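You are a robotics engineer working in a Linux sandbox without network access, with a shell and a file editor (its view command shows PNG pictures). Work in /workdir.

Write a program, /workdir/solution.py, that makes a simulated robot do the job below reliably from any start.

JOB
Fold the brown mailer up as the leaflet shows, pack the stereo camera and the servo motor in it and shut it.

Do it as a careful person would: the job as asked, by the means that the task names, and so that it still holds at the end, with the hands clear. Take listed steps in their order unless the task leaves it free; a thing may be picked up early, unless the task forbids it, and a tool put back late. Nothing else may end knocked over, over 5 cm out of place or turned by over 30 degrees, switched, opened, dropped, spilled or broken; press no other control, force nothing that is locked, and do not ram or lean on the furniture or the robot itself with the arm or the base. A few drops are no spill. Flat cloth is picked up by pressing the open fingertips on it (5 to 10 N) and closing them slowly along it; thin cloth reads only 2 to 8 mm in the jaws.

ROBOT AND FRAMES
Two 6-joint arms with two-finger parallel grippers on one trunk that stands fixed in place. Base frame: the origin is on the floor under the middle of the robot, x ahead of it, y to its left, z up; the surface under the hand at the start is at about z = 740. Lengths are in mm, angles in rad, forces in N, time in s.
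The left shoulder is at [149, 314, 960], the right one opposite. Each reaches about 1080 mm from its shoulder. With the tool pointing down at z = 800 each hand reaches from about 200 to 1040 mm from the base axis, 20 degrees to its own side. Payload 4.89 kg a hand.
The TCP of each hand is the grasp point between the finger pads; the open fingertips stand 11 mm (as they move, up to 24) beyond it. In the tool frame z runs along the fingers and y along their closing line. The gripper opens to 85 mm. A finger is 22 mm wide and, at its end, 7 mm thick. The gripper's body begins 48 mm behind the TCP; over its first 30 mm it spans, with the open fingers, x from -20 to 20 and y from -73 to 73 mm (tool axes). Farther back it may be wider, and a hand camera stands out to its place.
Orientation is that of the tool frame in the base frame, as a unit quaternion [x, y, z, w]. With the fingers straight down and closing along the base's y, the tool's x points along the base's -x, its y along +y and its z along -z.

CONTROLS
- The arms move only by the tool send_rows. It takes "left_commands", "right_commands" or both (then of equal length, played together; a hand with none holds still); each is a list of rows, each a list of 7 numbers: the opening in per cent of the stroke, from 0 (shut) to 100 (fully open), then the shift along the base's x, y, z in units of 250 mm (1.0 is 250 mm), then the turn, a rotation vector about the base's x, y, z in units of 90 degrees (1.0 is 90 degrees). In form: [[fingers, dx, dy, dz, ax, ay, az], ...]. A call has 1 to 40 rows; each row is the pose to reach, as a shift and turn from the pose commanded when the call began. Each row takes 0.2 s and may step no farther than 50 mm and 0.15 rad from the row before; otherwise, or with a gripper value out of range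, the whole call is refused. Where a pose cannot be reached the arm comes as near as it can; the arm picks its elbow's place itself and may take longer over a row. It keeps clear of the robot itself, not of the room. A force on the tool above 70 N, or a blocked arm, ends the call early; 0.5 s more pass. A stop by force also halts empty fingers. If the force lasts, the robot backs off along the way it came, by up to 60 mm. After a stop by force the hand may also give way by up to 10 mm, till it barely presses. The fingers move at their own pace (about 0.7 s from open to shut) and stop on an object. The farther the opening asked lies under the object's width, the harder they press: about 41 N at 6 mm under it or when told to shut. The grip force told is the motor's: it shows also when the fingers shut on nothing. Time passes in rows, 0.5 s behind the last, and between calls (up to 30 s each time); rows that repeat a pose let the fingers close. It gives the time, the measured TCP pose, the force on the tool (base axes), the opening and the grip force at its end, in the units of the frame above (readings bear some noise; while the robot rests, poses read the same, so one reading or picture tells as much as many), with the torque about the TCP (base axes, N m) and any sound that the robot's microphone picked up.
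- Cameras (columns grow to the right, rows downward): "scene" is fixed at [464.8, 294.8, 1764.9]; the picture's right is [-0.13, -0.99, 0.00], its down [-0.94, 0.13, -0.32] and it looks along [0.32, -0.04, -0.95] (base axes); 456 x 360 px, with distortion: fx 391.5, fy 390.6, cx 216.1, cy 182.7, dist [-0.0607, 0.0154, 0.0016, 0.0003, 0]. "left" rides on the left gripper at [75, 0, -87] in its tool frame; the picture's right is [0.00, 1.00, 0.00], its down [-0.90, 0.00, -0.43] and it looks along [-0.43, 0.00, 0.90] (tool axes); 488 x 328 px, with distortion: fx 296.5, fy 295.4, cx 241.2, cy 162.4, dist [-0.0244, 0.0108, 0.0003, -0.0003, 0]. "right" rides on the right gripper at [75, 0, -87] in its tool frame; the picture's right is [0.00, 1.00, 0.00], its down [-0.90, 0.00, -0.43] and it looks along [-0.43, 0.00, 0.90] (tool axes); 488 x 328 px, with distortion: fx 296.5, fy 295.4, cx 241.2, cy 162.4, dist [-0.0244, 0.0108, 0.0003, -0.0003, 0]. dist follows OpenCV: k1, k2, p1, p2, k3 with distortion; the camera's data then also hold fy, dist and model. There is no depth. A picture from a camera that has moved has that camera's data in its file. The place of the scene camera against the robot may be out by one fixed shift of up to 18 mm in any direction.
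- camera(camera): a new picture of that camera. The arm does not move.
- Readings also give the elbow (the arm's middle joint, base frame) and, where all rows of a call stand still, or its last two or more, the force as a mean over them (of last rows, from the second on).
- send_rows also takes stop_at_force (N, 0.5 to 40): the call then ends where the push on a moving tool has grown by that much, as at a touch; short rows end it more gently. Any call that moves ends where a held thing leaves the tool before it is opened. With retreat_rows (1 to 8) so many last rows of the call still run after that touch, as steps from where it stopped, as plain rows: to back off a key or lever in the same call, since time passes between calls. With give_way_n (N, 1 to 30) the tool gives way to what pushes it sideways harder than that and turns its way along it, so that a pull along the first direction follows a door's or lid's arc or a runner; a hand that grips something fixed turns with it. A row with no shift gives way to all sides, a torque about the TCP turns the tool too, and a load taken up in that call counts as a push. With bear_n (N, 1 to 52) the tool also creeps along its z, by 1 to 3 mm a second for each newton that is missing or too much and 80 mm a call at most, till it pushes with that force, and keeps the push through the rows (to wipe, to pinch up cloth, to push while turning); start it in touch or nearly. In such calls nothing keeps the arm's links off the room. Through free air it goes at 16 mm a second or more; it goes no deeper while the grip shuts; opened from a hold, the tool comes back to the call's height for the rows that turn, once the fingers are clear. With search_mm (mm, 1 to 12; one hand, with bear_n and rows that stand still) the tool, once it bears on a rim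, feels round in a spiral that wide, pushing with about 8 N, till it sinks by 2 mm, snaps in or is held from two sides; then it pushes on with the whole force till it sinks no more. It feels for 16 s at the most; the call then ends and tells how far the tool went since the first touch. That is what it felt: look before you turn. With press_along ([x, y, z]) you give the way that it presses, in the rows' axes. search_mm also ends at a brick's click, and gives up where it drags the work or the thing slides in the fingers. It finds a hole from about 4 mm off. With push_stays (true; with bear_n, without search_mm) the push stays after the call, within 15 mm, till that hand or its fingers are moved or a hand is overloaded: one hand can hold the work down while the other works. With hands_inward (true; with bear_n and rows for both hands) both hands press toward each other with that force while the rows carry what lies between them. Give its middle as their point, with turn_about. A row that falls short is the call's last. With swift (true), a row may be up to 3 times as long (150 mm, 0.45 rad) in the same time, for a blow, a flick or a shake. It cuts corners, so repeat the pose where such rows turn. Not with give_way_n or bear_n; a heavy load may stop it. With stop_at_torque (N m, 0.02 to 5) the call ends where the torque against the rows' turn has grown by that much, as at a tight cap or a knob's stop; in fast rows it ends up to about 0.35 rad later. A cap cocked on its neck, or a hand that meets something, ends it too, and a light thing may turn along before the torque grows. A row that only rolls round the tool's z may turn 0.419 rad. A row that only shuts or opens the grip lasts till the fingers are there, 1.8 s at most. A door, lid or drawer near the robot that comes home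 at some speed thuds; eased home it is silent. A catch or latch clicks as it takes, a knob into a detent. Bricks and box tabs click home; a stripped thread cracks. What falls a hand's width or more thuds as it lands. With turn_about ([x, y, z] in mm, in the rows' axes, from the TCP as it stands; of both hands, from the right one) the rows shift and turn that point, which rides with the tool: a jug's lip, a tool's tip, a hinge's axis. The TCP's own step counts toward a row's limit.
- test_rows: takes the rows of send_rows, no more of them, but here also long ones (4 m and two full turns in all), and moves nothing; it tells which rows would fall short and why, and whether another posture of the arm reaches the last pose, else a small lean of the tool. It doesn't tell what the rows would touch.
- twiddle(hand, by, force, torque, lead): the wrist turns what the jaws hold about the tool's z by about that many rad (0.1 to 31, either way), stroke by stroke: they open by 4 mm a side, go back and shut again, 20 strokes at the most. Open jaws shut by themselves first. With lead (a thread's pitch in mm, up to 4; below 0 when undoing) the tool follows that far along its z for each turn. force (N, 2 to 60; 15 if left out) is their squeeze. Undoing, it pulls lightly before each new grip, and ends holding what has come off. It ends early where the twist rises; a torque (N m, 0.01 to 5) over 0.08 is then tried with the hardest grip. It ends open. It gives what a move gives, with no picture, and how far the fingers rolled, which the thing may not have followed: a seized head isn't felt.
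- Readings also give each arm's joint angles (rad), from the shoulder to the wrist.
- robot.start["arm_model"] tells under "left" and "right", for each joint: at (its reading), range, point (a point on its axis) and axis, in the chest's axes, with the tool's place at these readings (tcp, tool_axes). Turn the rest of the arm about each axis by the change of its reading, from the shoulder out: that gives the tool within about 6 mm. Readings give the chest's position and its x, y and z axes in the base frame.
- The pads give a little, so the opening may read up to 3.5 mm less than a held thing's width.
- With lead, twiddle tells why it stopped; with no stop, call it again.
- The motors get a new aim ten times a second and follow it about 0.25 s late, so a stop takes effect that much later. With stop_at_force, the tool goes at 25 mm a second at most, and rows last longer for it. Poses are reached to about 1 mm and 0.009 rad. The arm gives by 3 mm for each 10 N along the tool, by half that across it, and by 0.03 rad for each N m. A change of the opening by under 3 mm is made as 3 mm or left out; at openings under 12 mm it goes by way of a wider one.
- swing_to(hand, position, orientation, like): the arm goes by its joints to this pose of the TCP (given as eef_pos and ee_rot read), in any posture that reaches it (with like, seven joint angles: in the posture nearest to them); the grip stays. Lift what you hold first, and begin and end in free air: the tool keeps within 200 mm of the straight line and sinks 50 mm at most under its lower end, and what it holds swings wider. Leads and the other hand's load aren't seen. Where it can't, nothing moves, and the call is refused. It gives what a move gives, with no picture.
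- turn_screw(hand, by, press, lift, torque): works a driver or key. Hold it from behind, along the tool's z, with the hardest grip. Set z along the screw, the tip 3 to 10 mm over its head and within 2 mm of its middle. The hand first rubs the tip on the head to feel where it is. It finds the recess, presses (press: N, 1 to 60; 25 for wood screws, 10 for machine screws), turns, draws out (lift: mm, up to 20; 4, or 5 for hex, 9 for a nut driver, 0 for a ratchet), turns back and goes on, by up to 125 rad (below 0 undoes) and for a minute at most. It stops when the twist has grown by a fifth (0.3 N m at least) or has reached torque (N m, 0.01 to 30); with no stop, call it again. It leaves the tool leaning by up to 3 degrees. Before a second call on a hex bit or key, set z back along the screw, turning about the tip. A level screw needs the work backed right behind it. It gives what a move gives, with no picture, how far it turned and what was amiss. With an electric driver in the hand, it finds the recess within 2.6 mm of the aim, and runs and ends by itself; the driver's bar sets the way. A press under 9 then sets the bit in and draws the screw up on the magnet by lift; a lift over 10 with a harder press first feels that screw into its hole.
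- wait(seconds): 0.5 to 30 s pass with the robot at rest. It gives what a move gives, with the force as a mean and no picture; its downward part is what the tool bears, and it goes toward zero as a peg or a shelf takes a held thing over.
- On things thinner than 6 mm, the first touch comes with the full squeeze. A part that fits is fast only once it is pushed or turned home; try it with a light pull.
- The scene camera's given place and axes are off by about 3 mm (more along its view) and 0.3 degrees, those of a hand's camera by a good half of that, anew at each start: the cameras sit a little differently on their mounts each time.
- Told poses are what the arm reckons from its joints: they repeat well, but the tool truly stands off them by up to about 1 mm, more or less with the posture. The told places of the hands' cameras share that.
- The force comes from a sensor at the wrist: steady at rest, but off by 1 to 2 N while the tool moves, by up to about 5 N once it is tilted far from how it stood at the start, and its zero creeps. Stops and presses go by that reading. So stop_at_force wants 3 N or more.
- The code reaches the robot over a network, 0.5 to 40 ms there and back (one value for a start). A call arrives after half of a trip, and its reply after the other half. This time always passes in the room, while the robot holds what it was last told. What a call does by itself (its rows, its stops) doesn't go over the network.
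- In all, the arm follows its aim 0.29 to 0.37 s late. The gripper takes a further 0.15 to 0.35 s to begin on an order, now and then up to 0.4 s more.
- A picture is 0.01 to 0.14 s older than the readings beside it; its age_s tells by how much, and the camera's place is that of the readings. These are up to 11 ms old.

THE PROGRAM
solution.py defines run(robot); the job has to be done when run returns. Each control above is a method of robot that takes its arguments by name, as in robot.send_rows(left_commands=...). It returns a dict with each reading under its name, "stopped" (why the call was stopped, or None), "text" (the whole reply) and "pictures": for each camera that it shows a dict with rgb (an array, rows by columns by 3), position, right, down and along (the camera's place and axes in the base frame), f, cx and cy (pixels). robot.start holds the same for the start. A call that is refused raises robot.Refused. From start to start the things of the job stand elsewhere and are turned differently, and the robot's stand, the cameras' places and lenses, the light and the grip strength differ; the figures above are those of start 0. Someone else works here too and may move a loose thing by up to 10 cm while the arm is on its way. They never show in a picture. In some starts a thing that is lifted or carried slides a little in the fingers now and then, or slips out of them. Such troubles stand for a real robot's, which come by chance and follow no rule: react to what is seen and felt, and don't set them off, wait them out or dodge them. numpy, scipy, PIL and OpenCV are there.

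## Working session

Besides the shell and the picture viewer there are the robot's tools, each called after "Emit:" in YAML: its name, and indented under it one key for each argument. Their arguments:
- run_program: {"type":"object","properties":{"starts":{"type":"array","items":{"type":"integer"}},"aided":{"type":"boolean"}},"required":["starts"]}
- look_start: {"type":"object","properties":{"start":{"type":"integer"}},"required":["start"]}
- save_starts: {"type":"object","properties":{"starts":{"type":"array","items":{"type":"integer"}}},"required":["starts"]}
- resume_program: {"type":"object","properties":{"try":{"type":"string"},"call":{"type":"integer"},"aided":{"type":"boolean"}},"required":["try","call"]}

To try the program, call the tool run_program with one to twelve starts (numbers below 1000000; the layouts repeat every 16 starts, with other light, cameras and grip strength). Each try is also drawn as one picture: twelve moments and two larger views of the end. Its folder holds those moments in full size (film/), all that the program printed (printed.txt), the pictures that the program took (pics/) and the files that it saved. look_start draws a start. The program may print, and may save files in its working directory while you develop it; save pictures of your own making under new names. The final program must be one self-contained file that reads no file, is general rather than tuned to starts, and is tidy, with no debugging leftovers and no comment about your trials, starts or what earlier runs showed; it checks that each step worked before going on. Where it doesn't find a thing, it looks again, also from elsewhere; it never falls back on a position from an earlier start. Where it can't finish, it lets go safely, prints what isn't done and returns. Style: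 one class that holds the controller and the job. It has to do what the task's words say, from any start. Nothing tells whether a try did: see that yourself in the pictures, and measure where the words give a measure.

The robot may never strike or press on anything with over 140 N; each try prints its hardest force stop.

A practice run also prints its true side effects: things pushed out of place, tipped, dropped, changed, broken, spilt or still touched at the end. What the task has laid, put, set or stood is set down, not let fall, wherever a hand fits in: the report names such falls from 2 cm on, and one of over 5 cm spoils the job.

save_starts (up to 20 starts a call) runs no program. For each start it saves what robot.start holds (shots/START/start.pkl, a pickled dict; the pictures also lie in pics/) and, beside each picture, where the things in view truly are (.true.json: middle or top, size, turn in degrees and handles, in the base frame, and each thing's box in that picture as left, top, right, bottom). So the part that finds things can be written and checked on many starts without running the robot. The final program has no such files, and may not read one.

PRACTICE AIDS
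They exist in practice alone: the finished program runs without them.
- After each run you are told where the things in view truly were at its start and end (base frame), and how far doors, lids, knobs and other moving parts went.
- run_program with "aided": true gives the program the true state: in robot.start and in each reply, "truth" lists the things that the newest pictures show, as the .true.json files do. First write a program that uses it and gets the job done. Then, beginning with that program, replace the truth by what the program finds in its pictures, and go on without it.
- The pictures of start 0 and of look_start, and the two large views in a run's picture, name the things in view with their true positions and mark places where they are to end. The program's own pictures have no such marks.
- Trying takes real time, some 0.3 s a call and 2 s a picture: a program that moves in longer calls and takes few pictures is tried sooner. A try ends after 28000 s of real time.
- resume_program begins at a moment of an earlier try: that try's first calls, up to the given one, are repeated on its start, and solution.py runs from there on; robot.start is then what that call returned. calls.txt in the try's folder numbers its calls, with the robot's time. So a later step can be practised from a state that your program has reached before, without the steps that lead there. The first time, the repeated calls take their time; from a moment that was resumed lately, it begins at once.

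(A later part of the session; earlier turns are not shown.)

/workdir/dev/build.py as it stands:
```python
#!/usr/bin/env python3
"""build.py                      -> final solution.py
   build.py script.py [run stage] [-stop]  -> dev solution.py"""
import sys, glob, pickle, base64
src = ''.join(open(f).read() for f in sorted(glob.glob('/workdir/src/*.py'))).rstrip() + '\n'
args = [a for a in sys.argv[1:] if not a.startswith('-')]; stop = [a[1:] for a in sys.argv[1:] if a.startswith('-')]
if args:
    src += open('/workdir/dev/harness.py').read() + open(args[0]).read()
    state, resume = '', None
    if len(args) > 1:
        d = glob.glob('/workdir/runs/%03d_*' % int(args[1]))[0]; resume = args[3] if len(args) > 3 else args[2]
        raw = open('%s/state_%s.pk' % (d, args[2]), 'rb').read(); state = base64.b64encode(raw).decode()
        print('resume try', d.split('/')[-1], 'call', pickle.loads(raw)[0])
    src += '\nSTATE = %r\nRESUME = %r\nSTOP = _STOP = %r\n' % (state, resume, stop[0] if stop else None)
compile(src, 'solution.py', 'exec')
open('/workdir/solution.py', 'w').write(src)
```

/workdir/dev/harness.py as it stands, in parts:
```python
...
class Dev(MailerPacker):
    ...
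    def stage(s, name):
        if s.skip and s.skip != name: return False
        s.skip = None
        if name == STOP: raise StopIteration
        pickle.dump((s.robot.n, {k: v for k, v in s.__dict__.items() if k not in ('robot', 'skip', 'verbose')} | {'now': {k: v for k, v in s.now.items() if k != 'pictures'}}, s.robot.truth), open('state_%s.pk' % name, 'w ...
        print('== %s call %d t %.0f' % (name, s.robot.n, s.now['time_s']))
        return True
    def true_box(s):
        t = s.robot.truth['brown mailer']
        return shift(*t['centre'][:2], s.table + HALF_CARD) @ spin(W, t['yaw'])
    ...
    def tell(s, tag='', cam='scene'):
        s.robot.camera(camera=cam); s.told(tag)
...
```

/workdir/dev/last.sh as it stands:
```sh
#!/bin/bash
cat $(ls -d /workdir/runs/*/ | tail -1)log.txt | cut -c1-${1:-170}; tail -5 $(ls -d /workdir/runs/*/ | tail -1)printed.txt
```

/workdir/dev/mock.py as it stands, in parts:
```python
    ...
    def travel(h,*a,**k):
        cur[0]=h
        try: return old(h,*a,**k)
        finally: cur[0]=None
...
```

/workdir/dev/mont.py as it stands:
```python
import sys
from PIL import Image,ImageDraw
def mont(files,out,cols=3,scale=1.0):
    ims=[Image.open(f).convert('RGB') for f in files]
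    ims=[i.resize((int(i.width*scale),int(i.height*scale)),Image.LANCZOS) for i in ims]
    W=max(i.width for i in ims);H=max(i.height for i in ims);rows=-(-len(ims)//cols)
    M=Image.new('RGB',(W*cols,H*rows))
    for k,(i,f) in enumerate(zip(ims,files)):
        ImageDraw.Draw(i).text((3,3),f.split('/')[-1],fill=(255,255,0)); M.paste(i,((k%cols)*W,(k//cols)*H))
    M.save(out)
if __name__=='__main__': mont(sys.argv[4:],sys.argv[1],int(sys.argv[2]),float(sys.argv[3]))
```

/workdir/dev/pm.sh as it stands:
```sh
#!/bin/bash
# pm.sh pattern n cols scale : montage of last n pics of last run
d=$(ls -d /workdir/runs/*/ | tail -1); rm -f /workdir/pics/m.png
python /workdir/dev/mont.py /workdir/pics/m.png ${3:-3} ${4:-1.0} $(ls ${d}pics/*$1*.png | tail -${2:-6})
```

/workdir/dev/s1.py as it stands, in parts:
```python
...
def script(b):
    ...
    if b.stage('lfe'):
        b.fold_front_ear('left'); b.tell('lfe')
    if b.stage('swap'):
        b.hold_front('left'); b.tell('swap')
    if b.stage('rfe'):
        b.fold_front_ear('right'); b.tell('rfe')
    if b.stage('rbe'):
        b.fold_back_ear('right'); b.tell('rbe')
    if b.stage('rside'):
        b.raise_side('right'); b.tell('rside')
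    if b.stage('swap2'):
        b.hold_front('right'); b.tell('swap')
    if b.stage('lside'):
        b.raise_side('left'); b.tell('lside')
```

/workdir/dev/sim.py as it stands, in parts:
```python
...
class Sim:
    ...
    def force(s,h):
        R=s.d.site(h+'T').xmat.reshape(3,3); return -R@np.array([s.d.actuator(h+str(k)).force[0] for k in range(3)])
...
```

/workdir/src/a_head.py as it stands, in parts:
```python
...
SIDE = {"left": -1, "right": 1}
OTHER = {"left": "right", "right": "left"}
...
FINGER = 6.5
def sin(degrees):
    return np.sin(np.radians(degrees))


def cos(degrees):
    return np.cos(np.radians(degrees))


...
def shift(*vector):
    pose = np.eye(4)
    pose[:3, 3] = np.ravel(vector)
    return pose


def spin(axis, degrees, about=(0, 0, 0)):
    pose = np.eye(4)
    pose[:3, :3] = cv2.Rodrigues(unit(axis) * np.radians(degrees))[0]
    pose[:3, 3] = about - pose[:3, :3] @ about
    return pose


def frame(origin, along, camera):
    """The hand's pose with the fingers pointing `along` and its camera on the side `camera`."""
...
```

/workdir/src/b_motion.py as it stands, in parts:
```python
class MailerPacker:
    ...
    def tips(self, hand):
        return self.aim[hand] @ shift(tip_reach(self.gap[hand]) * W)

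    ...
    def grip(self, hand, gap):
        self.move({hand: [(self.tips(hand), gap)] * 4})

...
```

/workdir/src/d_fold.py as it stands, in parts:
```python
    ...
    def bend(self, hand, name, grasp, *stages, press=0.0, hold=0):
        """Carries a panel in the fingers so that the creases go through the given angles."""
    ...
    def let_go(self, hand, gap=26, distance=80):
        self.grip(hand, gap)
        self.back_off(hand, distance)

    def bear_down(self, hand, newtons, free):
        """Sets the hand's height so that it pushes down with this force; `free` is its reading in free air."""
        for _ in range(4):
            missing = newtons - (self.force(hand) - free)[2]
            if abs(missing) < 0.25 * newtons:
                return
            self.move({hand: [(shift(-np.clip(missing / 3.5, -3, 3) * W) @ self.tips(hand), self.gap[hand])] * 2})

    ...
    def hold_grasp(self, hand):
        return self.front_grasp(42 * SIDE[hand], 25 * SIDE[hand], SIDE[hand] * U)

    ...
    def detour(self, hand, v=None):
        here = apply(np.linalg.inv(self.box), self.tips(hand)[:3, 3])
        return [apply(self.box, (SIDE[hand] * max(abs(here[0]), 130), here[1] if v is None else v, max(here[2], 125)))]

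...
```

Emit:
resume_program:
  try: "021_start11"
  call: 21
  aided: true

```text
start 11: the program ran to its end; ended at 219 s after 70 calls; force stops 0; side effects: parts mailer front is still touched; picture: runs/022_start11/film.png
truly, at the start (base frame, mm): brown mailer middle [726.0, 93.0, 741.0], turned -52.0 degrees; stereo camera middle [968.0, -101.0, 750.0], turned -35.0 degrees; brown mailer inside top [730.0, 95.0, 743.0], turned -52.0 degrees; servo motor middle [513.0, 191.0, 749.0], turned 97.0 degrees; brown mailer left inner wall middle [613.0, 236.0, 741.0], turned to 0.0 degrees (shut 90.0, open 0.0); brown mailer left wall top middle [633.0, 211.0, 741.0], turned to 0.0 degrees (shut 90.0, open 0.0); mailer leaflet middle [787.0, -260.0, 873.0], turned 180.0 degrees; stapler arm middle [309.0, -340.0, 781.0], turned to -0.0 degrees (shut 0.0, open 9.0); brown mailer left outer wall middle [653.0, 185.0, 741.0], turned to -0.0 degrees (shut 90.0, open 0.0); brown mailer left front ear middle [595.0, 127.0, 741.0], turned to -0.0 degrees (shut 90.0, open 0.0); brown mailer left back ear middle [723.0, 229.0, 741.0], turned to 0.0 degrees (shut 90.0, open 0.0); stapler middle [310.0, -340.0, 756.0], turned 160.0 degrees; brown mailer right front ear middle [730.0, -44.0, 741.0], turned to -0.0 degrees (shut 90.0, open 0.0); brown mailer left lid wing middle [795.0, 273.0, 741.0], turned to 0.0 degrees (shut 90.0, open 0.0); brown mailer front wall middle [661.0, 41.0, 741.0], turned to 0.0 degrees (shut 90.0, open 0.0); wiring chart middle [790.0, -466.0, 880.0], turned 0.0 degrees
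truly, at the end (base frame, mm): brown mailer middle [413.0, 11.0, 742.0], turned -90.0 degrees; stereo camera middle [968.0, -101.0, 750.0], turned -35.0 degrees; brown mailer inside top [417.0, 11.0, 743.0], turned -90.0 degrees; servo motor middle [245.0, 10.0, 749.0], turned 180.0 degrees; brown mailer left front ear middle [368.0, 105.0, 776.0], turned to 65.2 degrees (shut 90.0, open 0.0); brown mailer front wall middle [348.0, 11.0, 768.0], turned to 67.4 degrees (shut 90.0, open 0.0); brown mailer right front ear middle [348.0, -98.0, 767.0], turned to 0.1 degrees (shut 90.0, open 0.0); brown mailer left outer wall middle [413.0, 129.0, 742.0], turned to 0.4 degrees (shut 90.0, open 0.0); brown mailer left wall top middle [413.0, 161.0, 742.0], turned to 1.0 degrees (shut 90.0, open 0.0); brown mailer left back ear middle [466.0, 105.0, 777.0], turned to 65.0 degrees (shut 90.0, open 0.0); brown mailer right outer wall middle [413.0, -107.0, 742.0], turned to 0.4 degrees (shut 90.0, open 0.0); brown mailer left inner wall middle [413.0, 189.0, 758.0], turned to 31.6 degrees (shut 90.0, open 0.0); brown mailer right wall top middle [413.0, -140.0, 742.0], turned to -0.0 degrees (shut 90.0, open 0.0); brown mailer back wall middle [484.0, 10.0, 766.0], turned to 54.4 degrees (shut 90.0, open 0.0); brown mailer right inner wall middle [413.0, -173.0, 742.0], turned to -0.0 degrees (shut 90.0, open 0.0); brown mailer right back ear middle [483.0, -98.0, 764.0], turned to 0.1 degrees (shut 90.0, open 0.0)
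truly, parts that move: brown mailer left inner wall turns from 90 (shut) to 0 (open) degrees: 0 at the start, 0 to 59 on the way, 31.6 at the end; brown mailer left wall top turns from 90 (shut) to 0 (open) degrees: 0 at the start, -1.4 to 8.9 on the way, 1 at the end; stapler arm turns from 0 (shut) to 9 (open) degrees: -0 at the start, -0 to -0 on the way, -0 at the end; brown mailer left outer wall turns from 90 (shut) to 0 (open) degrees: -0 at the start, -0.1 to 1.4 on the way, 0.4 at the end; brown mailer left front ear turns from 90 (shut) to 0 (open) degrees: -0 at the start, -0 to 135.1 on the way, 65.2 at the end; brown mailer left back ear turns from 90 (shut) to 0 (open) degrees: 0 at the start, -1.6 to 138.6 on the way, 65 at the end; brown mailer right front ear turns from 90 (shut) to 0 (open) degrees: -0 at the start, -0 to 0.1 on the way, 0.1 at the end; brown mailer left lid wing turns from 90 (shut) to 0 (open) degrees: 0 at the start, 0 to 0.6 on the way, 0.6 at the end
```

```bash
cd /workdir; dev/last.sh 170
```

```text
== slide call 21 t 46
   m22 [-165.9    0.    44.4] L[-0. -0.  3.] g3.6/21
   m23 [-165.9    0.    44.4] L[0. 0. 3.] g3.9/21
   m24 [-187.6    0.    31.4] L[ 1. -3. -0.] g3.1/21
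   m25 [-187.6    0.    31.4] L[ 1. -3. -2.] g19.9/0
   m26 [-246.2    0.    85.9] L[ 1. -3. -2.] g19.9/0
  T left li32 | d [4. 0.] 0 z741 tilt0  L[ 1. -3. -2.] g19.9/0
== front call 27 t 59
   m28 [-42.   42.   71.5] R[2. 2. 0.] g0.0/21 L[ 1. -3. -2.] g19.9/0
   m29 [-42.   42.    5.5] R[1. 0. 6.] g0.0/21 L[ 1. -3. -2.] g19.9/0
   m30 [-42.   42.   -2.5] R[ 3. -4. 27.] g0.0/16 L[ 1. -3. -2.] g19.9/0
   m31 [-42.   42.   -1.3] R[ 3. -2. 24.] g0.0/16 L[ 1. -3. -2.] g19.9/0
   m32 [-42. -96.  75.] L[ 1. -1.  0.] g47.9/0 R[ 3. -2. 23.] g0.0/16
   m33 [-42. -96.  10.] L[ 2. -0.  1.] g47.9/0 R[ 3. -2. 24.] g0.0/16
   m34 [-42. -84.   4.] L[ 0. -8.  1.] g49.6/5 R[ 3.  1. 22.] g0.0/16
   m35 [ -42.  -101.7   66. ] L[1. 0. 0.] g47.9/0 R[ 2.  9. 20.] g0.0/16
   m36 [ -42.  -114.7   67.3] L[ 4. -1.  0.] g40.0/0 R[ 2.  8. 20.] g0.0/16
   m37 [-42.  -54.3  32.7] L[ 4. -5. -1.] g40.3/2 R[ 2.  8. 22.] g0.0/16
   m38 [-42.  -69.5  22.1] L[ 4. 11. -0.] g3.1/21 R[ 1. -1. 24.] g0.0/15
   m39 [170.   0. 110.] R[1. 2. 1.] g0.0/21 L[ 4. -1.  0.] g3.1/21
   m40 [-42.  -37.4  21.3] L[-2. -1. -1.] g2.8/21 R[1. 2. 1.] g0.0/21
   m41 [-42.  -64.1  25. ] L[ 2. -2. -0.] g2.8/21 R[1. 2. 1.] g0.0/21
  T front f64 li31 | d [-1. -3.] 0 z747 tilt3  L[ 2. -2. -0.] g2.8/21 R[1. 2. 1.] g0.0/21
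== hold call 42 t 102
   m43 [ 67.4 -84.5  74.5] R[1. 1. 1.] g33.9/0 L[ 2. -2. -1.] g2.8/20
   m44 [ 42.  -64.1  24. ] R[2. 1. 1.] g33.9/0 L[ 2. -2. -1.] g2.8/21
   m45 [ 42.  -64.1  24. ] R[1. 3. 0.] g3.1/21 L[ 2. -5. -2.] g3.1/20
   m46 [-41.  -61.1  25. ] L[ 2. -2. -1.] g26.0/0 R[1. 1. 0.] g2.8/21
   m47 [-74.8 -88.3  92.3] L[ 2. -2. -1.] g26.0/0
   m48 [ 42.  -64.1  21.2] R[1. 1. 1.] g2.8/20 L[ 2. -2. -1.] g26.0/0
   m49 [ 42.  -64.1  18.7] R[1. 2. 1.] g2.8/21 L[ 2. -2. -1.] g26.0/0
   m50 [ 42.  -64.1  16.2] R[0. 1. 2.] g2.8/21 L[ 2. -2. -1.] g26.0/0
   m51 [ 42.  -64.1  13.9] R[ 2. -1.  9.] g2.8/22 L[ 2. -2. -1.] g26.0/0
  T hold f67 li31 | d [ 0. -3.] 0 z742 tilt0  L[ 2. -2. -1.] g26.0/0 R[ 2. -1.  9.] g2.8/22
== back call 52 t 118
   m53 [-115.7   77.    70.4] L[ 0. -1.  0.] g52.1/0 R[-0. -0. 10.] g3.1/21
   m54 [-115.7   77.     4.4] L[-0. -1.  0.] g52.1/0 R[0. 1. 9.] g3.1/21
   m55 [-115.7   77.   -12.6] L[ 1. -7. 29.] g55.2/8 R[2. 1. 8.] g3.1/21
   m56 [-112.2   77.   -12.5] L[-7. -6. 29.] g44.5/22 R[1. 1. 8.] g3.1/21
   m57 [-101.5   77.    11. ] L[-9. -1. 37.] g41.2/20 R[0. 1. 8.] g2.8/21
   m58 [-114.5   77.    78.6] L[0. 0. 0.] g54.0/0 R[ 1. -1.  9.] g3.1/21
   m59 [-136.7   77.    67.3] L[ 0. -2. -1.] g40.0/0 R[ 1. -0.  8.] g3.1/21
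   m60 [-81.3  76.   27. ] L[-4. -2. -2.] g40.0/0 R[-0.  1.  5.] g2.8/21
   m61 [-96.5  76.   16.4] L[-1. -4. -2.] g2.8/20 R[-0.  3.  6.] g2.8/21
   m63 [-105.    41.    16.8] L[ 3. -4.  0.] g3.1/21 R[0. 2. 7.] g3.1/20
   m64 [-104.    62.7   21.1] L[ 0. -4. -2.] g3.1/20 R[ 0. -0. 10.] g2.8/21
   m65 [-104.    62.7   21.1] L[-1. -3. -2.] g26.0/0 R[0. 1. 6.] g3.1/21
   m66 [-160.6   81.2   74.6] L[-1. -3. -2.] g26.0/0 R[1. 2. 6.] g3.1/21
  T back b52 f67 lbe15 li31 | d [ 0. -1.] 0 z742 tilt0  L[-1. -3. -2.] g26.0/0 R[1. 2. 6.] g3.1/21
== lbe call 67 t 162
  T lbe b50 f67 lbe65 li31 | d [0. 0.] 0 z742 tilt0  L[-0. -1. -1.] g19.9/0 R[1. 1. 5.] g2.8/21
== lfe call 76 t 182
  T lfe b52 f67 lbe65 lfe65 li31 | d [1. 0.] 0 z742 tilt0  L[ 2. -1.  0.] g19.6/0 R[1. 1. 1.] g2.8/21
== swap call 84 t 206
  T swap b54 f67 lbe65 lfe65 li31 | d [1. 0.] 0 z742 tilt0  L[ 3. -4.  7.] g2.8/21 R[1. 2. 0.] g26.0/0
== rfe call 91 t 219
```

```bash
cd /workdir; sed -i "s/    if b.stage('rside'):/    b.verbose=True\n    if b.stage('rside'):/; s/    if b.stage('swap2'):/    b.verbose=False\n    if b.stage('swap2'):/" dev/s1.py; dev/build.py dev/s1.py 22 rfe
```

```text
resume try 022_start11 call 91
```

Emit:
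resume_program:
  try: "022_start11"
  call: 91
  aided: true

```text
start 11: the program ran to its end; ended at 349 s after 49 calls; force stops 0; side effects: parts mailer front is still touched; picture: runs/023_start11/film.png
truly, at the start (base frame, mm): brown mailer middle [726.0, 93.0, 741.0], turned -52.0 degrees; stereo camera middle [968.0, -101.0, 750.0], turned -35.0 degrees; brown mailer inside top [730.0, 95.0, 743.0], turned -52.0 degrees; servo motor middle [513.0, 191.0, 749.0], turned 97.0 degrees; brown mailer left inner wall middle [613.0, 236.0, 741.0], turned to 0.0 degrees (shut 90.0, open 0.0); brown mailer left wall top middle [633.0, 211.0, 741.0], turned to 0.0 degrees (shut 90.0, open 0.0); mailer leaflet middle [787.0, -260.0, 873.0], turned 180.0 degrees; stapler arm middle [309.0, -340.0, 781.0], turned to -0.0 degrees (shut 0.0, open 9.0); brown mailer left outer wall middle [653.0, 185.0, 741.0], turned to -0.0 degrees (shut 90.0, open 0.0); brown mailer left front ear middle [595.0, 127.0, 741.0], turned to -0.0 degrees (shut 90.0, open 0.0); brown mailer left back ear middle [723.0, 229.0, 741.0], turned to 0.0 degrees (shut 90.0, open 0.0); stapler middle [310.0, -340.0, 756.0], turned 160.0 degrees; brown mailer right front ear middle [730.0, -44.0, 741.0], turned to -0.0 degrees (shut 90.0, open 0.0); brown mailer left lid wing middle [795.0, 273.0, 741.0], turned to 0.0 degrees (shut 90.0, open 0.0); brown mailer front wall middle [661.0, 41.0, 741.0], turned to 0.0 degrees (shut 90.0, open 0.0); wiring chart middle [790.0, -466.0, 880.0], turned 0.0 degrees
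truly, at the end (base frame, mm): brown mailer middle [412.0, 11.0, 742.0], turned -90.0 degrees; stereo camera middle [968.0, -101.0, 750.0], turned -35.0 degrees; brown mailer inside top [416.0, 11.0, 743.0], turned -90.0 degrees; servo motor middle [245.0, 10.0, 749.0], turned 180.0 degrees; brown mailer right front ear middle [369.0, -76.0, 777.0], turned to 85.6 degrees (shut 90.0, open 0.0); brown mailer front wall middle [346.0, 11.0, 768.0], turned to 67.4 degrees (shut 90.0, open 0.0); brown mailer left inner wall middle [411.0, 157.0, 812.0], turned to 32.1 degrees (shut 90.0, open 0.0); brown mailer right outer wall middle [412.0, -96.0, 765.0], turned to 50.8 degrees (shut 90.0, open 0.0); brown mailer right wall top middle [412.0, -117.0, 790.0], turned to 1.2 degrees (shut 90.0, open 0.0); brown mailer left wall top middle [412.0, 147.0, 782.0], turned to 1.4 degrees (shut 90.0, open 0.0); brown mailer right inner wall middle [412.0, -135.0, 817.0], turned to 5.1 degrees (shut 90.0, open 0.0); brown mailer right back ear middle [465.0, -79.0, 778.0], turned to 76.8 degrees (shut 90.0, open 0.0); brown mailer left front ear middle [368.0, 102.0, 776.0], turned to 74.0 degrees (shut 90.0, open 0.0); brown mailer left outer wall middle [412.0, 122.0, 761.0], turned to 40.3 degrees (shut 90.0, open 0.0); brown mailer back wall middle [484.0, 11.0, 765.0], turned to 51.2 degrees (shut 90.0, open 0.0); brown mailer left back ear middle [465.0, 102.0, 778.0], turned to 76.2 degrees (shut 90.0, open 0.0)
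truly, parts that move: brown mailer left inner wall turns from 90 (shut) to 0 (open) degrees: 0 at the start, 0 to 59 on the way, 32.1 at the end; brown mailer left wall top turns from 90 (shut) to 0 (open) degrees: 0 at the start, 0 to 8.9 on the way, 1.4 at the end; stapler arm turns from 0 (shut) to 9 (open) degrees: -0 at the start, -0 to -0 on the way, -0 at the end; brown mailer left outer wall turns from 90 (shut) to 0 (open) degrees: -0 at the start, -0.1 to 97.3 on the way, 40.3 at the end; brown mailer left front ear turns from 90 (shut) to 0 (open) degrees: -0 at the start, -0 to 135.1 on the way, 74 at the end; brown mailer left back ear turns from 90 (shut) to 0 (open) degrees: 0 at the start, -1.6 to 138.6 on the way, 76.2 at the end; brown mailer right front ear turns from 90 (shut) to 0 (open) degrees: -0 at the start, -0 to 151.8 on the way, 85.6 at the end; brown mailer left lid wing turns from 90 (shut) to 0 (open) degrees: 0 at the start, 0 to 0.6 on the way, 0.5 at the end
```

```bash
cd /workdir; dev/last.sh 170
```

```text
== rfe call 91 t 219
  T rfe b54 f67 lbe65 lfe65 li31 rfe67 | d [2. 0.] 0 z742 tilt0  L[ 2. -2.  5.] g3.1/20
== rbe call 99 t 245
  T rbe f67 lbe65 lfe65 li31 rbe66 rfe67 | d [1. 0.] 0 z741 tilt0  L[ 1. -3.  7.] g3.1/21
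== rside call 108 t 271
   m109 [188.5   0.   70.2] R[-0. -0.  0.] g59.6/0 L[ 2. -4.  7.] g3.1/21
   m110 [188.5   0.    4.2] R[0. 0. 1.] g59.6/0 L[ 2. -3.  5.] g3.1/21
   m111 [188.5   0.  -12.8] R[ 1. -6. 32.] g64.4/12 L[ 2. -4.  8.] g3.1/21
   m112 [185.    0.  -12.6] R[ 7. -4. 30.] g52.1/22 L[ 4. -1.  1.] g2.8/21
   m113 [177.8   0.    8.8] R[ 8. -3. 32.] g52.1/21 L[ 1. -3.  4.] g2.8/21
   m114 [187.    0.   79.9] R[-1. -1.  1.] g61.3/0 L[ 2. -2.  2.] g2.8/21
   m115 [213.2   0.   67.3] R[1. 2. 1.] g40.3/0 L[ 1. -4.  4.] g2.8/21
   m116 [155.5   0.   34.4] R[2. 1. 1.] g40.3/0 L[ 2. -2. -0.] g2.8/21
   m117 [170.6   0.   23.8] R[-6. -1.  1.] g3.1/15 L[ 9. -1.  3.] g2.8/21
   m118 [49.   0.  86.2] R[14.  4.  0.] g4.8/17 L[-11.  -6.   5.] g3.1/22
   m119 [141.3   0.   77.4] R[-2. -0. -2.] g3.1/14 L[ 3. -1.  6.] g3.1/22
   m120 [141.3   0.   77.4] R[1. 1. 1.] g19.9/0 L[ 3. -2.  5.] g3.1/22
   m121 [163.8   0.  133.1] R[1. 1. 0.] g19.9/0 L[ 2. -2.  4.] g3.1/21
  T rside b50 f67 lbe65 lfe65 li31 rbe76 rfe85 ri5 ro50 | d [ 3. -1.] -1 z744 tilt2  L[ 2. -2.  4.] g3.1/21
== swap2 call 122 t 308
  T swap b51 f67 lbe65 lfe65 li31 rbe76 rfe85 ri5 ro50 | d [ 1. -1.] -1 z742 tilt0  L[ 2. -2. -1.] g26.0/0 R[ 1. -1. 10.] g3.1/21
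== lside call 132 t 326
  T lside b51 f67 lbe76 lfe74 li32 lo40 rbe76 rfe85 ri5 ro50 | d [ 1. -1.] 0 z742 tilt0  L[ 0. -1. -1.] g19.6/0 R[ 1. -0. 11.] g2.8/21
== end call 140 t 349
```

View /workdir/runs/023_start11/film.png

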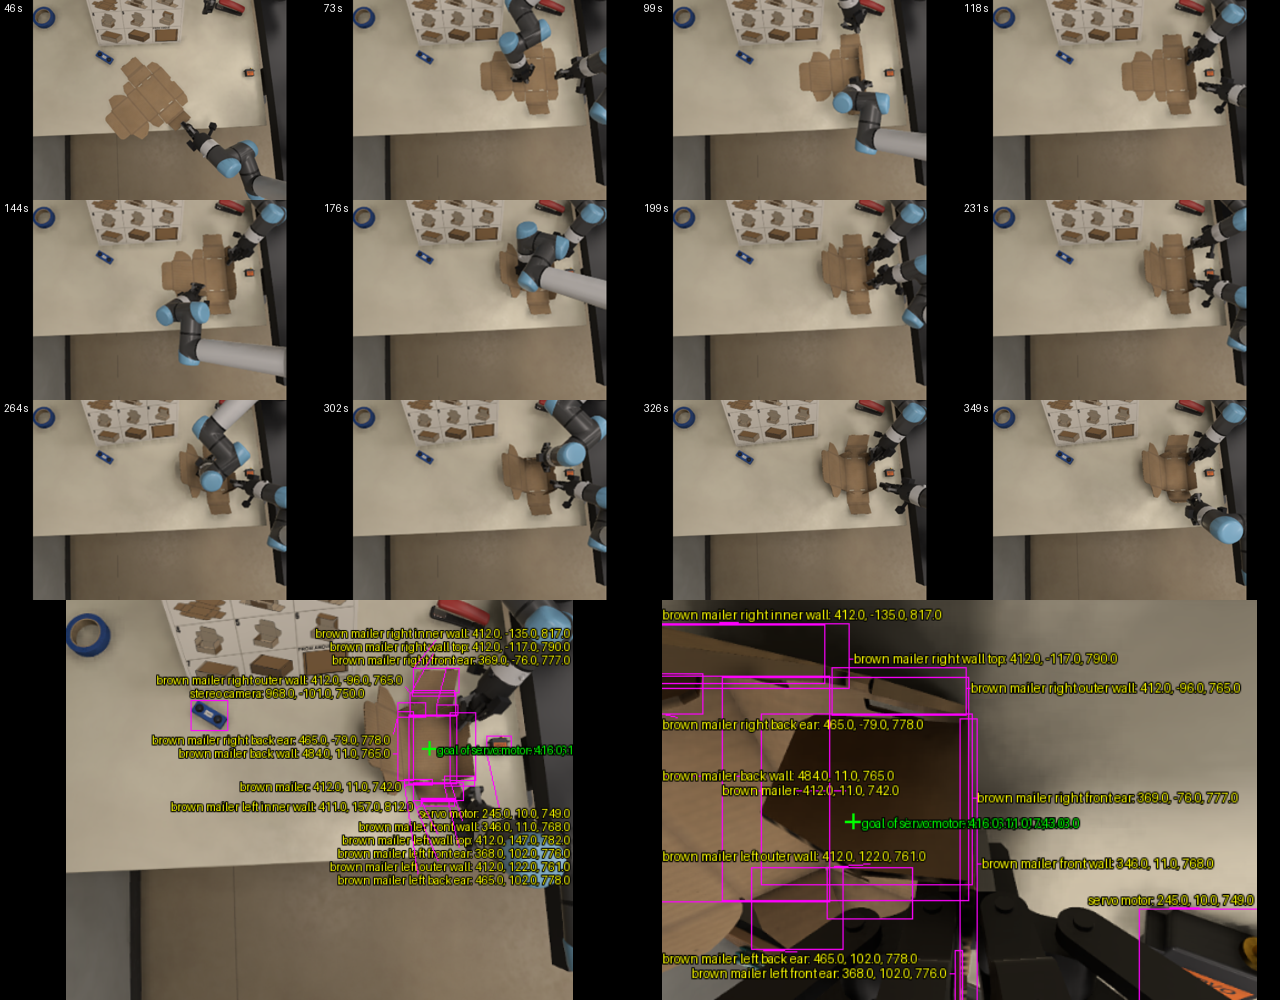

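```bash
cd /workdir; cat >> src/d_fold.py <<'E'
    def right_walls(self, hand):
        """The other hand stands the front wall up.  This one rights the back wall by the top of its ear and
        comes to rest on both ears of its side, which keeps both walls upright."""
        s, other, lean = SIDE[hand], OTHER[hand], self.folds["back"]
        self.bend(other, "front", self.hold_grasp(other), {"front": 90}, press=3)

        def on_ear(part, press):
            wall = lean + part * (90 - lean)
            up, inward = cos(wall) * V + sin(wall) * W, cos(wall) * W - sin(wall) * V
            corner = 54 * V + 46.2 * up + 40 * inward + s * (95 - 7 * part) * U + press * (0.48 * -inward - 0.88 * up)
            tilt, gap = 17 * part - 10, 13 if part > 0.45 else 0
            ahead = -cos(tilt) * V - sin(tilt) * W
            return self.box @ frame(corner + (FINGER + gap / 2) * ahead, sin(tilt) * V - cos(tilt) * W, s * U), gap

        self.travel(hand, shift(60 * W) @ on_ear(0, 0)[0], 0, self.detour(hand))
        free = self.force(hand)
        self.move({hand: [on_ear(0, -4)]}, step=12)
        self.move({hand: [on_ear(0, 3)] + [on_ear(part, 4) for part in np.linspace(0, 1, 15)] + [on_ear(1, 4)]}, step=5)
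        self.bear_down(hand, 18, free)
        self.folds["back"] = 90
        self.let_go(other)

    def roll_side(self, hand):
        """Pushes the inner wall over the top and down into the mailer, then squeezes it home."""
        s = SIDE[hand]

        def inner_tip(u, w, lean, gap):
            along = spin(U, 8)[:3, :3] @ (-s * sin(lean) * U - cos(lean) * W)
            middle = s * u * U + w * W + gap / 2 * (s * cos(lean) * U - sin(lean) * W)
            return self.box @ frame(middle, along, -V), gap

        self.travel(hand, *inner_tip(210, 105, 45, 0), self.detour(hand))
        self.move({hand: [inner_tip(168, 60, 45, 0), inner_tip(130, 82, 42, 0), inner_tip(88, 98, 32, 0),
                          inner_tip(66, 94, 20, 0), inner_tip(56, 84, 8, 20)]}, step=8)
        self.move({hand: [inner_tip(54, 80, 4, 38), inner_tip(52, 76, 0, 54), inner_tip(49, 56, 0, 54),
                          inner_tip(50, 44, 0, 48), inner_tip(54, 32, 0, 38)]}, step=5)
        self.move({hand: [inner_tip(u, w, 0, 90 - u) for u, w in ((59, 26), (64, 23), (69, 22), (74, 22))]
                   + [inner_tip(84.5, 22, 0, 0)] * 5})

E
cat > dev/s3.py <<'E'
def look(b,tag,cam='scene'):
    b.tell(tag,cam); b.box=b.true_box()
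def film(b,hand):
    old=b.move
    def move(ways,**k):
        r=old(ways,**k)
        if hand in ways and b.tips(hand)[2,3]<830: b.tell('',hand)
        return r
    b.move=move
def script(b):
    b.verbose=True
    if b.stage('right'):
        look(b,''); b.folds['back']=51
        film(b,'left'); b.right_walls('left'); del b.move; b.tell('righted')
    if b.stage('roll'):
        film(b,'right'); b.roll_side('right'); del b.move
        b.tell('rolled')
    if b.stage('open'):
        b.grip('right',30); b.tell('opened','right')
E
dev/build.py dev/s3.py 23 end right
```

```text
resume try 023_start11 call 140
```

Emit:
resume_program:
  try: "023_start11"
  call: 140
  aided: true

```text
start 11: the program ran to its end; ended at 385 s after 24 calls; force stops 0; side effects: parts mailer left front ear is still touched; parts mailer left back ear is still touched; parts mailer right inner is still touched; parts mailer left dust is still touched; picture: runs/024_start11/film.png
truly, at the start (base frame, mm): brown mailer middle [726.0, 93.0, 741.0], turned -52.0 degrees; stereo camera middle [968.0, -101.0, 750.0], turned -35.0 degrees; brown mailer inside top [730.0, 95.0, 743.0], turned -52.0 degrees; servo motor middle [513.0, 191.0, 749.0], turned 97.0 degrees; brown mailer left inner wall middle [613.0, 236.0, 741.0], turned to 0.0 degrees (shut 90.0, open 0.0); brown mailer left wall top middle [633.0, 211.0, 741.0], turned to 0.0 degrees (shut 90.0, open 0.0); mailer leaflet middle [787.0, -260.0, 873.0], turned 180.0 degrees; stapler arm middle [309.0, -340.0, 781.0], turned to -0.0 degrees (shut 0.0, open 9.0); brown mailer left outer wall middle [653.0, 185.0, 741.0], turned to -0.0 degrees (shut 90.0, open 0.0); brown mailer left front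 ear middle [595.0, 127.0, 741.0], turned to -0.0 degrees (shut 90.0, open 0.0); brown mailer left back ear middle [723.0, 229.0, 741.0], turned to 0.0 degrees (shut 90.0, open 0.0); stapler middle [310.0, -340.0, 756.0], turned 160.0 degrees; brown mailer right front ear middle [730.0, -44.0, 741.0], turned to -0.0 degrees (shut 90.0, open 0.0); brown mailer left lid wing middle [795.0, 273.0, 741.0], turned to 0.0 degrees (shut 90.0, open 0.0); brown mailer front wall middle [661.0, 41.0, 741.0], turned to 0.0 degrees (shut 90.0, open 0.0); wiring chart middle [790.0, -466.0, 880.0], turned 0.0 degrees
truly, at the end (base frame, mm): brown mailer middle [414.0, 11.0, 742.0], turned -89.0 degrees; stereo camera middle [968.0, -101.0, 750.0], turned -35.0 degrees; brown mailer inside top [418.0, 11.0, 743.0], turned -89.0 degrees; servo motor middle [245.0, 10.0, 749.0], turned 180.0 degrees; brown mailer right wall top middle [415.0, -75.0, 801.0], turned to 89.3 degrees (shut 90.0, open 0.0); brown mailer right outer wall middle [415.0, -78.0, 771.0], turned to 88.9 degrees (shut 90.0, open 0.0); brown mailer right inner wall middle [415.0, -62.0, 773.0], turned to 72.8 degrees (shut 90.0, open 0.0); brown mailer right front ear middle [385.0, -75.0, 770.0], turned to 89.4 degrees (shut 90.0, open 0.0); brown mailer left front ear middle [382.0, 98.0, 770.0], turned to 84.4 degrees (shut 90.0, open 0.0); brown mailer left back ear middle [442.0, 98.0, 769.0], turned to 86.7 degrees (shut 90.0, open 0.0); brown mailer left outer wall middle [412.0, 122.0, 760.0], turned to 38.5 degrees (shut 90.0, open 0.0); brown mailer left wall top middle [411.0, 148.0, 780.0], turned to 1.3 degrees (shut 90.0, open 0.0); brown mailer left inner wall middle [411.0, 160.0, 810.0],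 turned to 32.1 degrees (shut 90.0, open 0.0); brown mailer left lid wing middle [467.0, 110.0, 853.0], turned to -1.6 degrees (shut 90.0, open 0.0); brown mailer right lid wing middle [470.0, -87.0, 854.0], turned to 0.1 degrees (shut 90.0, open 0.0); brown mailer front wall middle [360.0, 10.0, 771.0], turned to 89.5 degrees (shut 90.0, open 0.0)
truly, parts that move: brown mailer left inner wall turns from 90 (shut) to 0 (open) degrees: 0 at the start, 0 to 40.8 on the way, 32.1 at the end; brown mailer left wall top turns from 90 (shut) to 0 (open) degrees: 0 at the start, 0 to 4.3 on the way, 1.3 at the end; stapler arm turns from 0 (shut) to 9 (open) degrees: -0 at the start, -0 to -0 on the way, -0 at the end; brown mailer left outer wall turns from 90 (shut) to 0 (open) degrees: -0 at the start, -0 to 97.3 on the way, 38.5 at the end; brown mailer left front ear turns from 90 (shut) to 0 (open) degrees: -0 at the start, -0 to 108.3 on the way, 84.4 at the end; brown mailer left back ear turns from 90 (shut) to 0 (open) degrees: 0 at the start, 0 to 101.3 on the way, 86.7 at the end; brown mailer right front ear turns from 90 (shut) to 0 (open) degrees: -0 at the start, -0 to 151.8 on the way, 89.4 at the end; brown mailer left lid wing turns from 90 (shut) to 0 (open) degrees: 0 at the start, -1.7 to 0.5 on the way, -1.6 at the end
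```

```bash
cd /workdir; dev/last.sh 190; dev/pm.sh t.png 12 4 0.9 2>/dev/null; d=$(ls -d runs/*/ | tail -1); python dev/mont.py pics/m.png 4 0.9 $(ls ${d}pics/*{left,right}.png | sort | tail -12)
```

```text
== right call 140 t 349
  T  b51 f67 lbe76 lfe74 li32 lo40 rbe76 rfe85 ri5 ro50 | d [ 1. -1.] 0 z742 tilt0  L[ 0. -1. -1.] g19.6/0 R[ 1. -0. 11.] g2.8/21
   m142 [ 42. -54.  24.] R[ 1. -1.  5.] g3.1/21 L[ 0. -1. -1.] g19.6/0
   m143 [-95.   45.6 122.2] L[-1. -0. -0.] g0.0/20 R[ 1. -0.  4.] g3.1/21
   m144 [-95.   46.3  66.1] L[-1.  0.  0.] g0.0/21 R[ 1. -0.  4.] g3.1/22
  T  f86 lbe76 lfe81 li32 lo39 rbe76 rfe85 ri5 ro50 | d [1. 1.] 1 z743 tilt2  R[ 1. -0.  4.] g3.1/22
   m146 [-88.    3.   41.1] L[-0. -1.  8.] g13.2/0 R[2. 2. 1.] g3.6/22
  T  b89 f87 lbe84 lfe82 li32 lo39 rbe85 rfe85 ro50 | d [1. 1.] 1 z743 tilt1  L[-0. -1.  8.] g13.2/0 R[2. 2. 1.] g3.6/22
   m148 [-88.    3.   38.4] L[-1. -1. 13.] g13.7/0 R[ 2.  3. -1.] g3.6/21
  T  b90 f87 lbe85 lfe83 li32 lo39 rbe86 rfe85 ro50 | d [1. 1.] 1 z743 tilt1  L[-1. -1. 13.] g13.7/0 R[ 2.  3. -1.] g3.6/21
   m150 [-88.   3.  37.] L[ 1. -2. 14.] g13.7/0 R[ 1.  3. -1.] g3.6/22
  T  b90 f88 lbe85 lfe83 li32 lo39 rbe86 rfe85 ro50 | d [1. 1.] 1 z743 tilt1  L[ 1. -2. 14.] g13.7/0 R[ 1.  3. -1.] g3.6/22
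   m152 [ 42. -54.  24.] R[1. 1. 0.] g26.0/0 L[ 2. -0. 12.] g14.0/0
   m153 [ 75.8 -54.   96.5] R[ 0.  1. -1.] g26.0/0 L[ 1.  0. 11.] g14.0/0
  T righted b90 f88 lbe85 lfe83 li32 lo36 rfe85 ri4 ro50 | d [1. 2.] 1 z742 tilt1  L[ 1.  0. 11.] g14.0/0
== roll call 154 t 366
   m155 [210.   0. 105.] R[1. 1. 0.] g0.0/21 L[ 1. -1. 12.] g14.0/0
   m156 [65.9  0.  82.6] R[ 2. -1.  2.] g19.6/0 L[ 1. -1. 10.] g14.0/0
  T  lbe86 lfe84 li32 lo37 l-3 rfe90 ri28 ro90 rt33 | d [0. 2.] 1 z743 tilt1  L[ 1. -1. 10.] g14.0/0 R[ 2. -1.  2.] g19.6/0
   m158 [73.  0. 32.] R[0. 0. 3.] g38.4/1 L[ 3. -1. 10.] g14.0/0
  T  f89 lbe86 lfe84 li32 lo37 rfe89 ri34 ro89 rt98 | d [0. 2.] 1 z741 tilt0  L[ 3. -1. 10.] g14.0/0 R[0. 0. 3.] g38.4/1
   m160 [84.5  0.  22. ] R[-8.  0.  5.] g19.6/21 L[ 3. -0. 10.] g14.0/0
  T  f89 lbe86 lfe84 li32 lo38 rfe89 ri73 ro88 rt90 | d [0. 2.] 1 z741 tilt0  L[ 3. -0. 10.] g14.0/0 R[-8.  0.  5.] g19.6/21
  T rolled f89 lbe86 lfe84 li32 lo38 rfe89 ri73 ro88 rt90 | d [0. 2.] 1 z741 tilt0  L[ 3. -0. 10.] g14.0/0 R[-8.  0.  5.] g19.6/21
== open call 162 t 382
   m163 [84.5  0.  22. ] R[-2. -1.  0.] g30.5/0 L[ 3. -1. 10.] g14.0/0
  T opened f89 lbe86 lfe84 li32 lo38 rfe89 ri72 ro88 rt89 | d [0. 2.] 1 z742 tilt0  L[ 3. -1. 10.] g14.0/0 R[-2. -1.  0.] g30.5/0
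== end call 164 t 385
```

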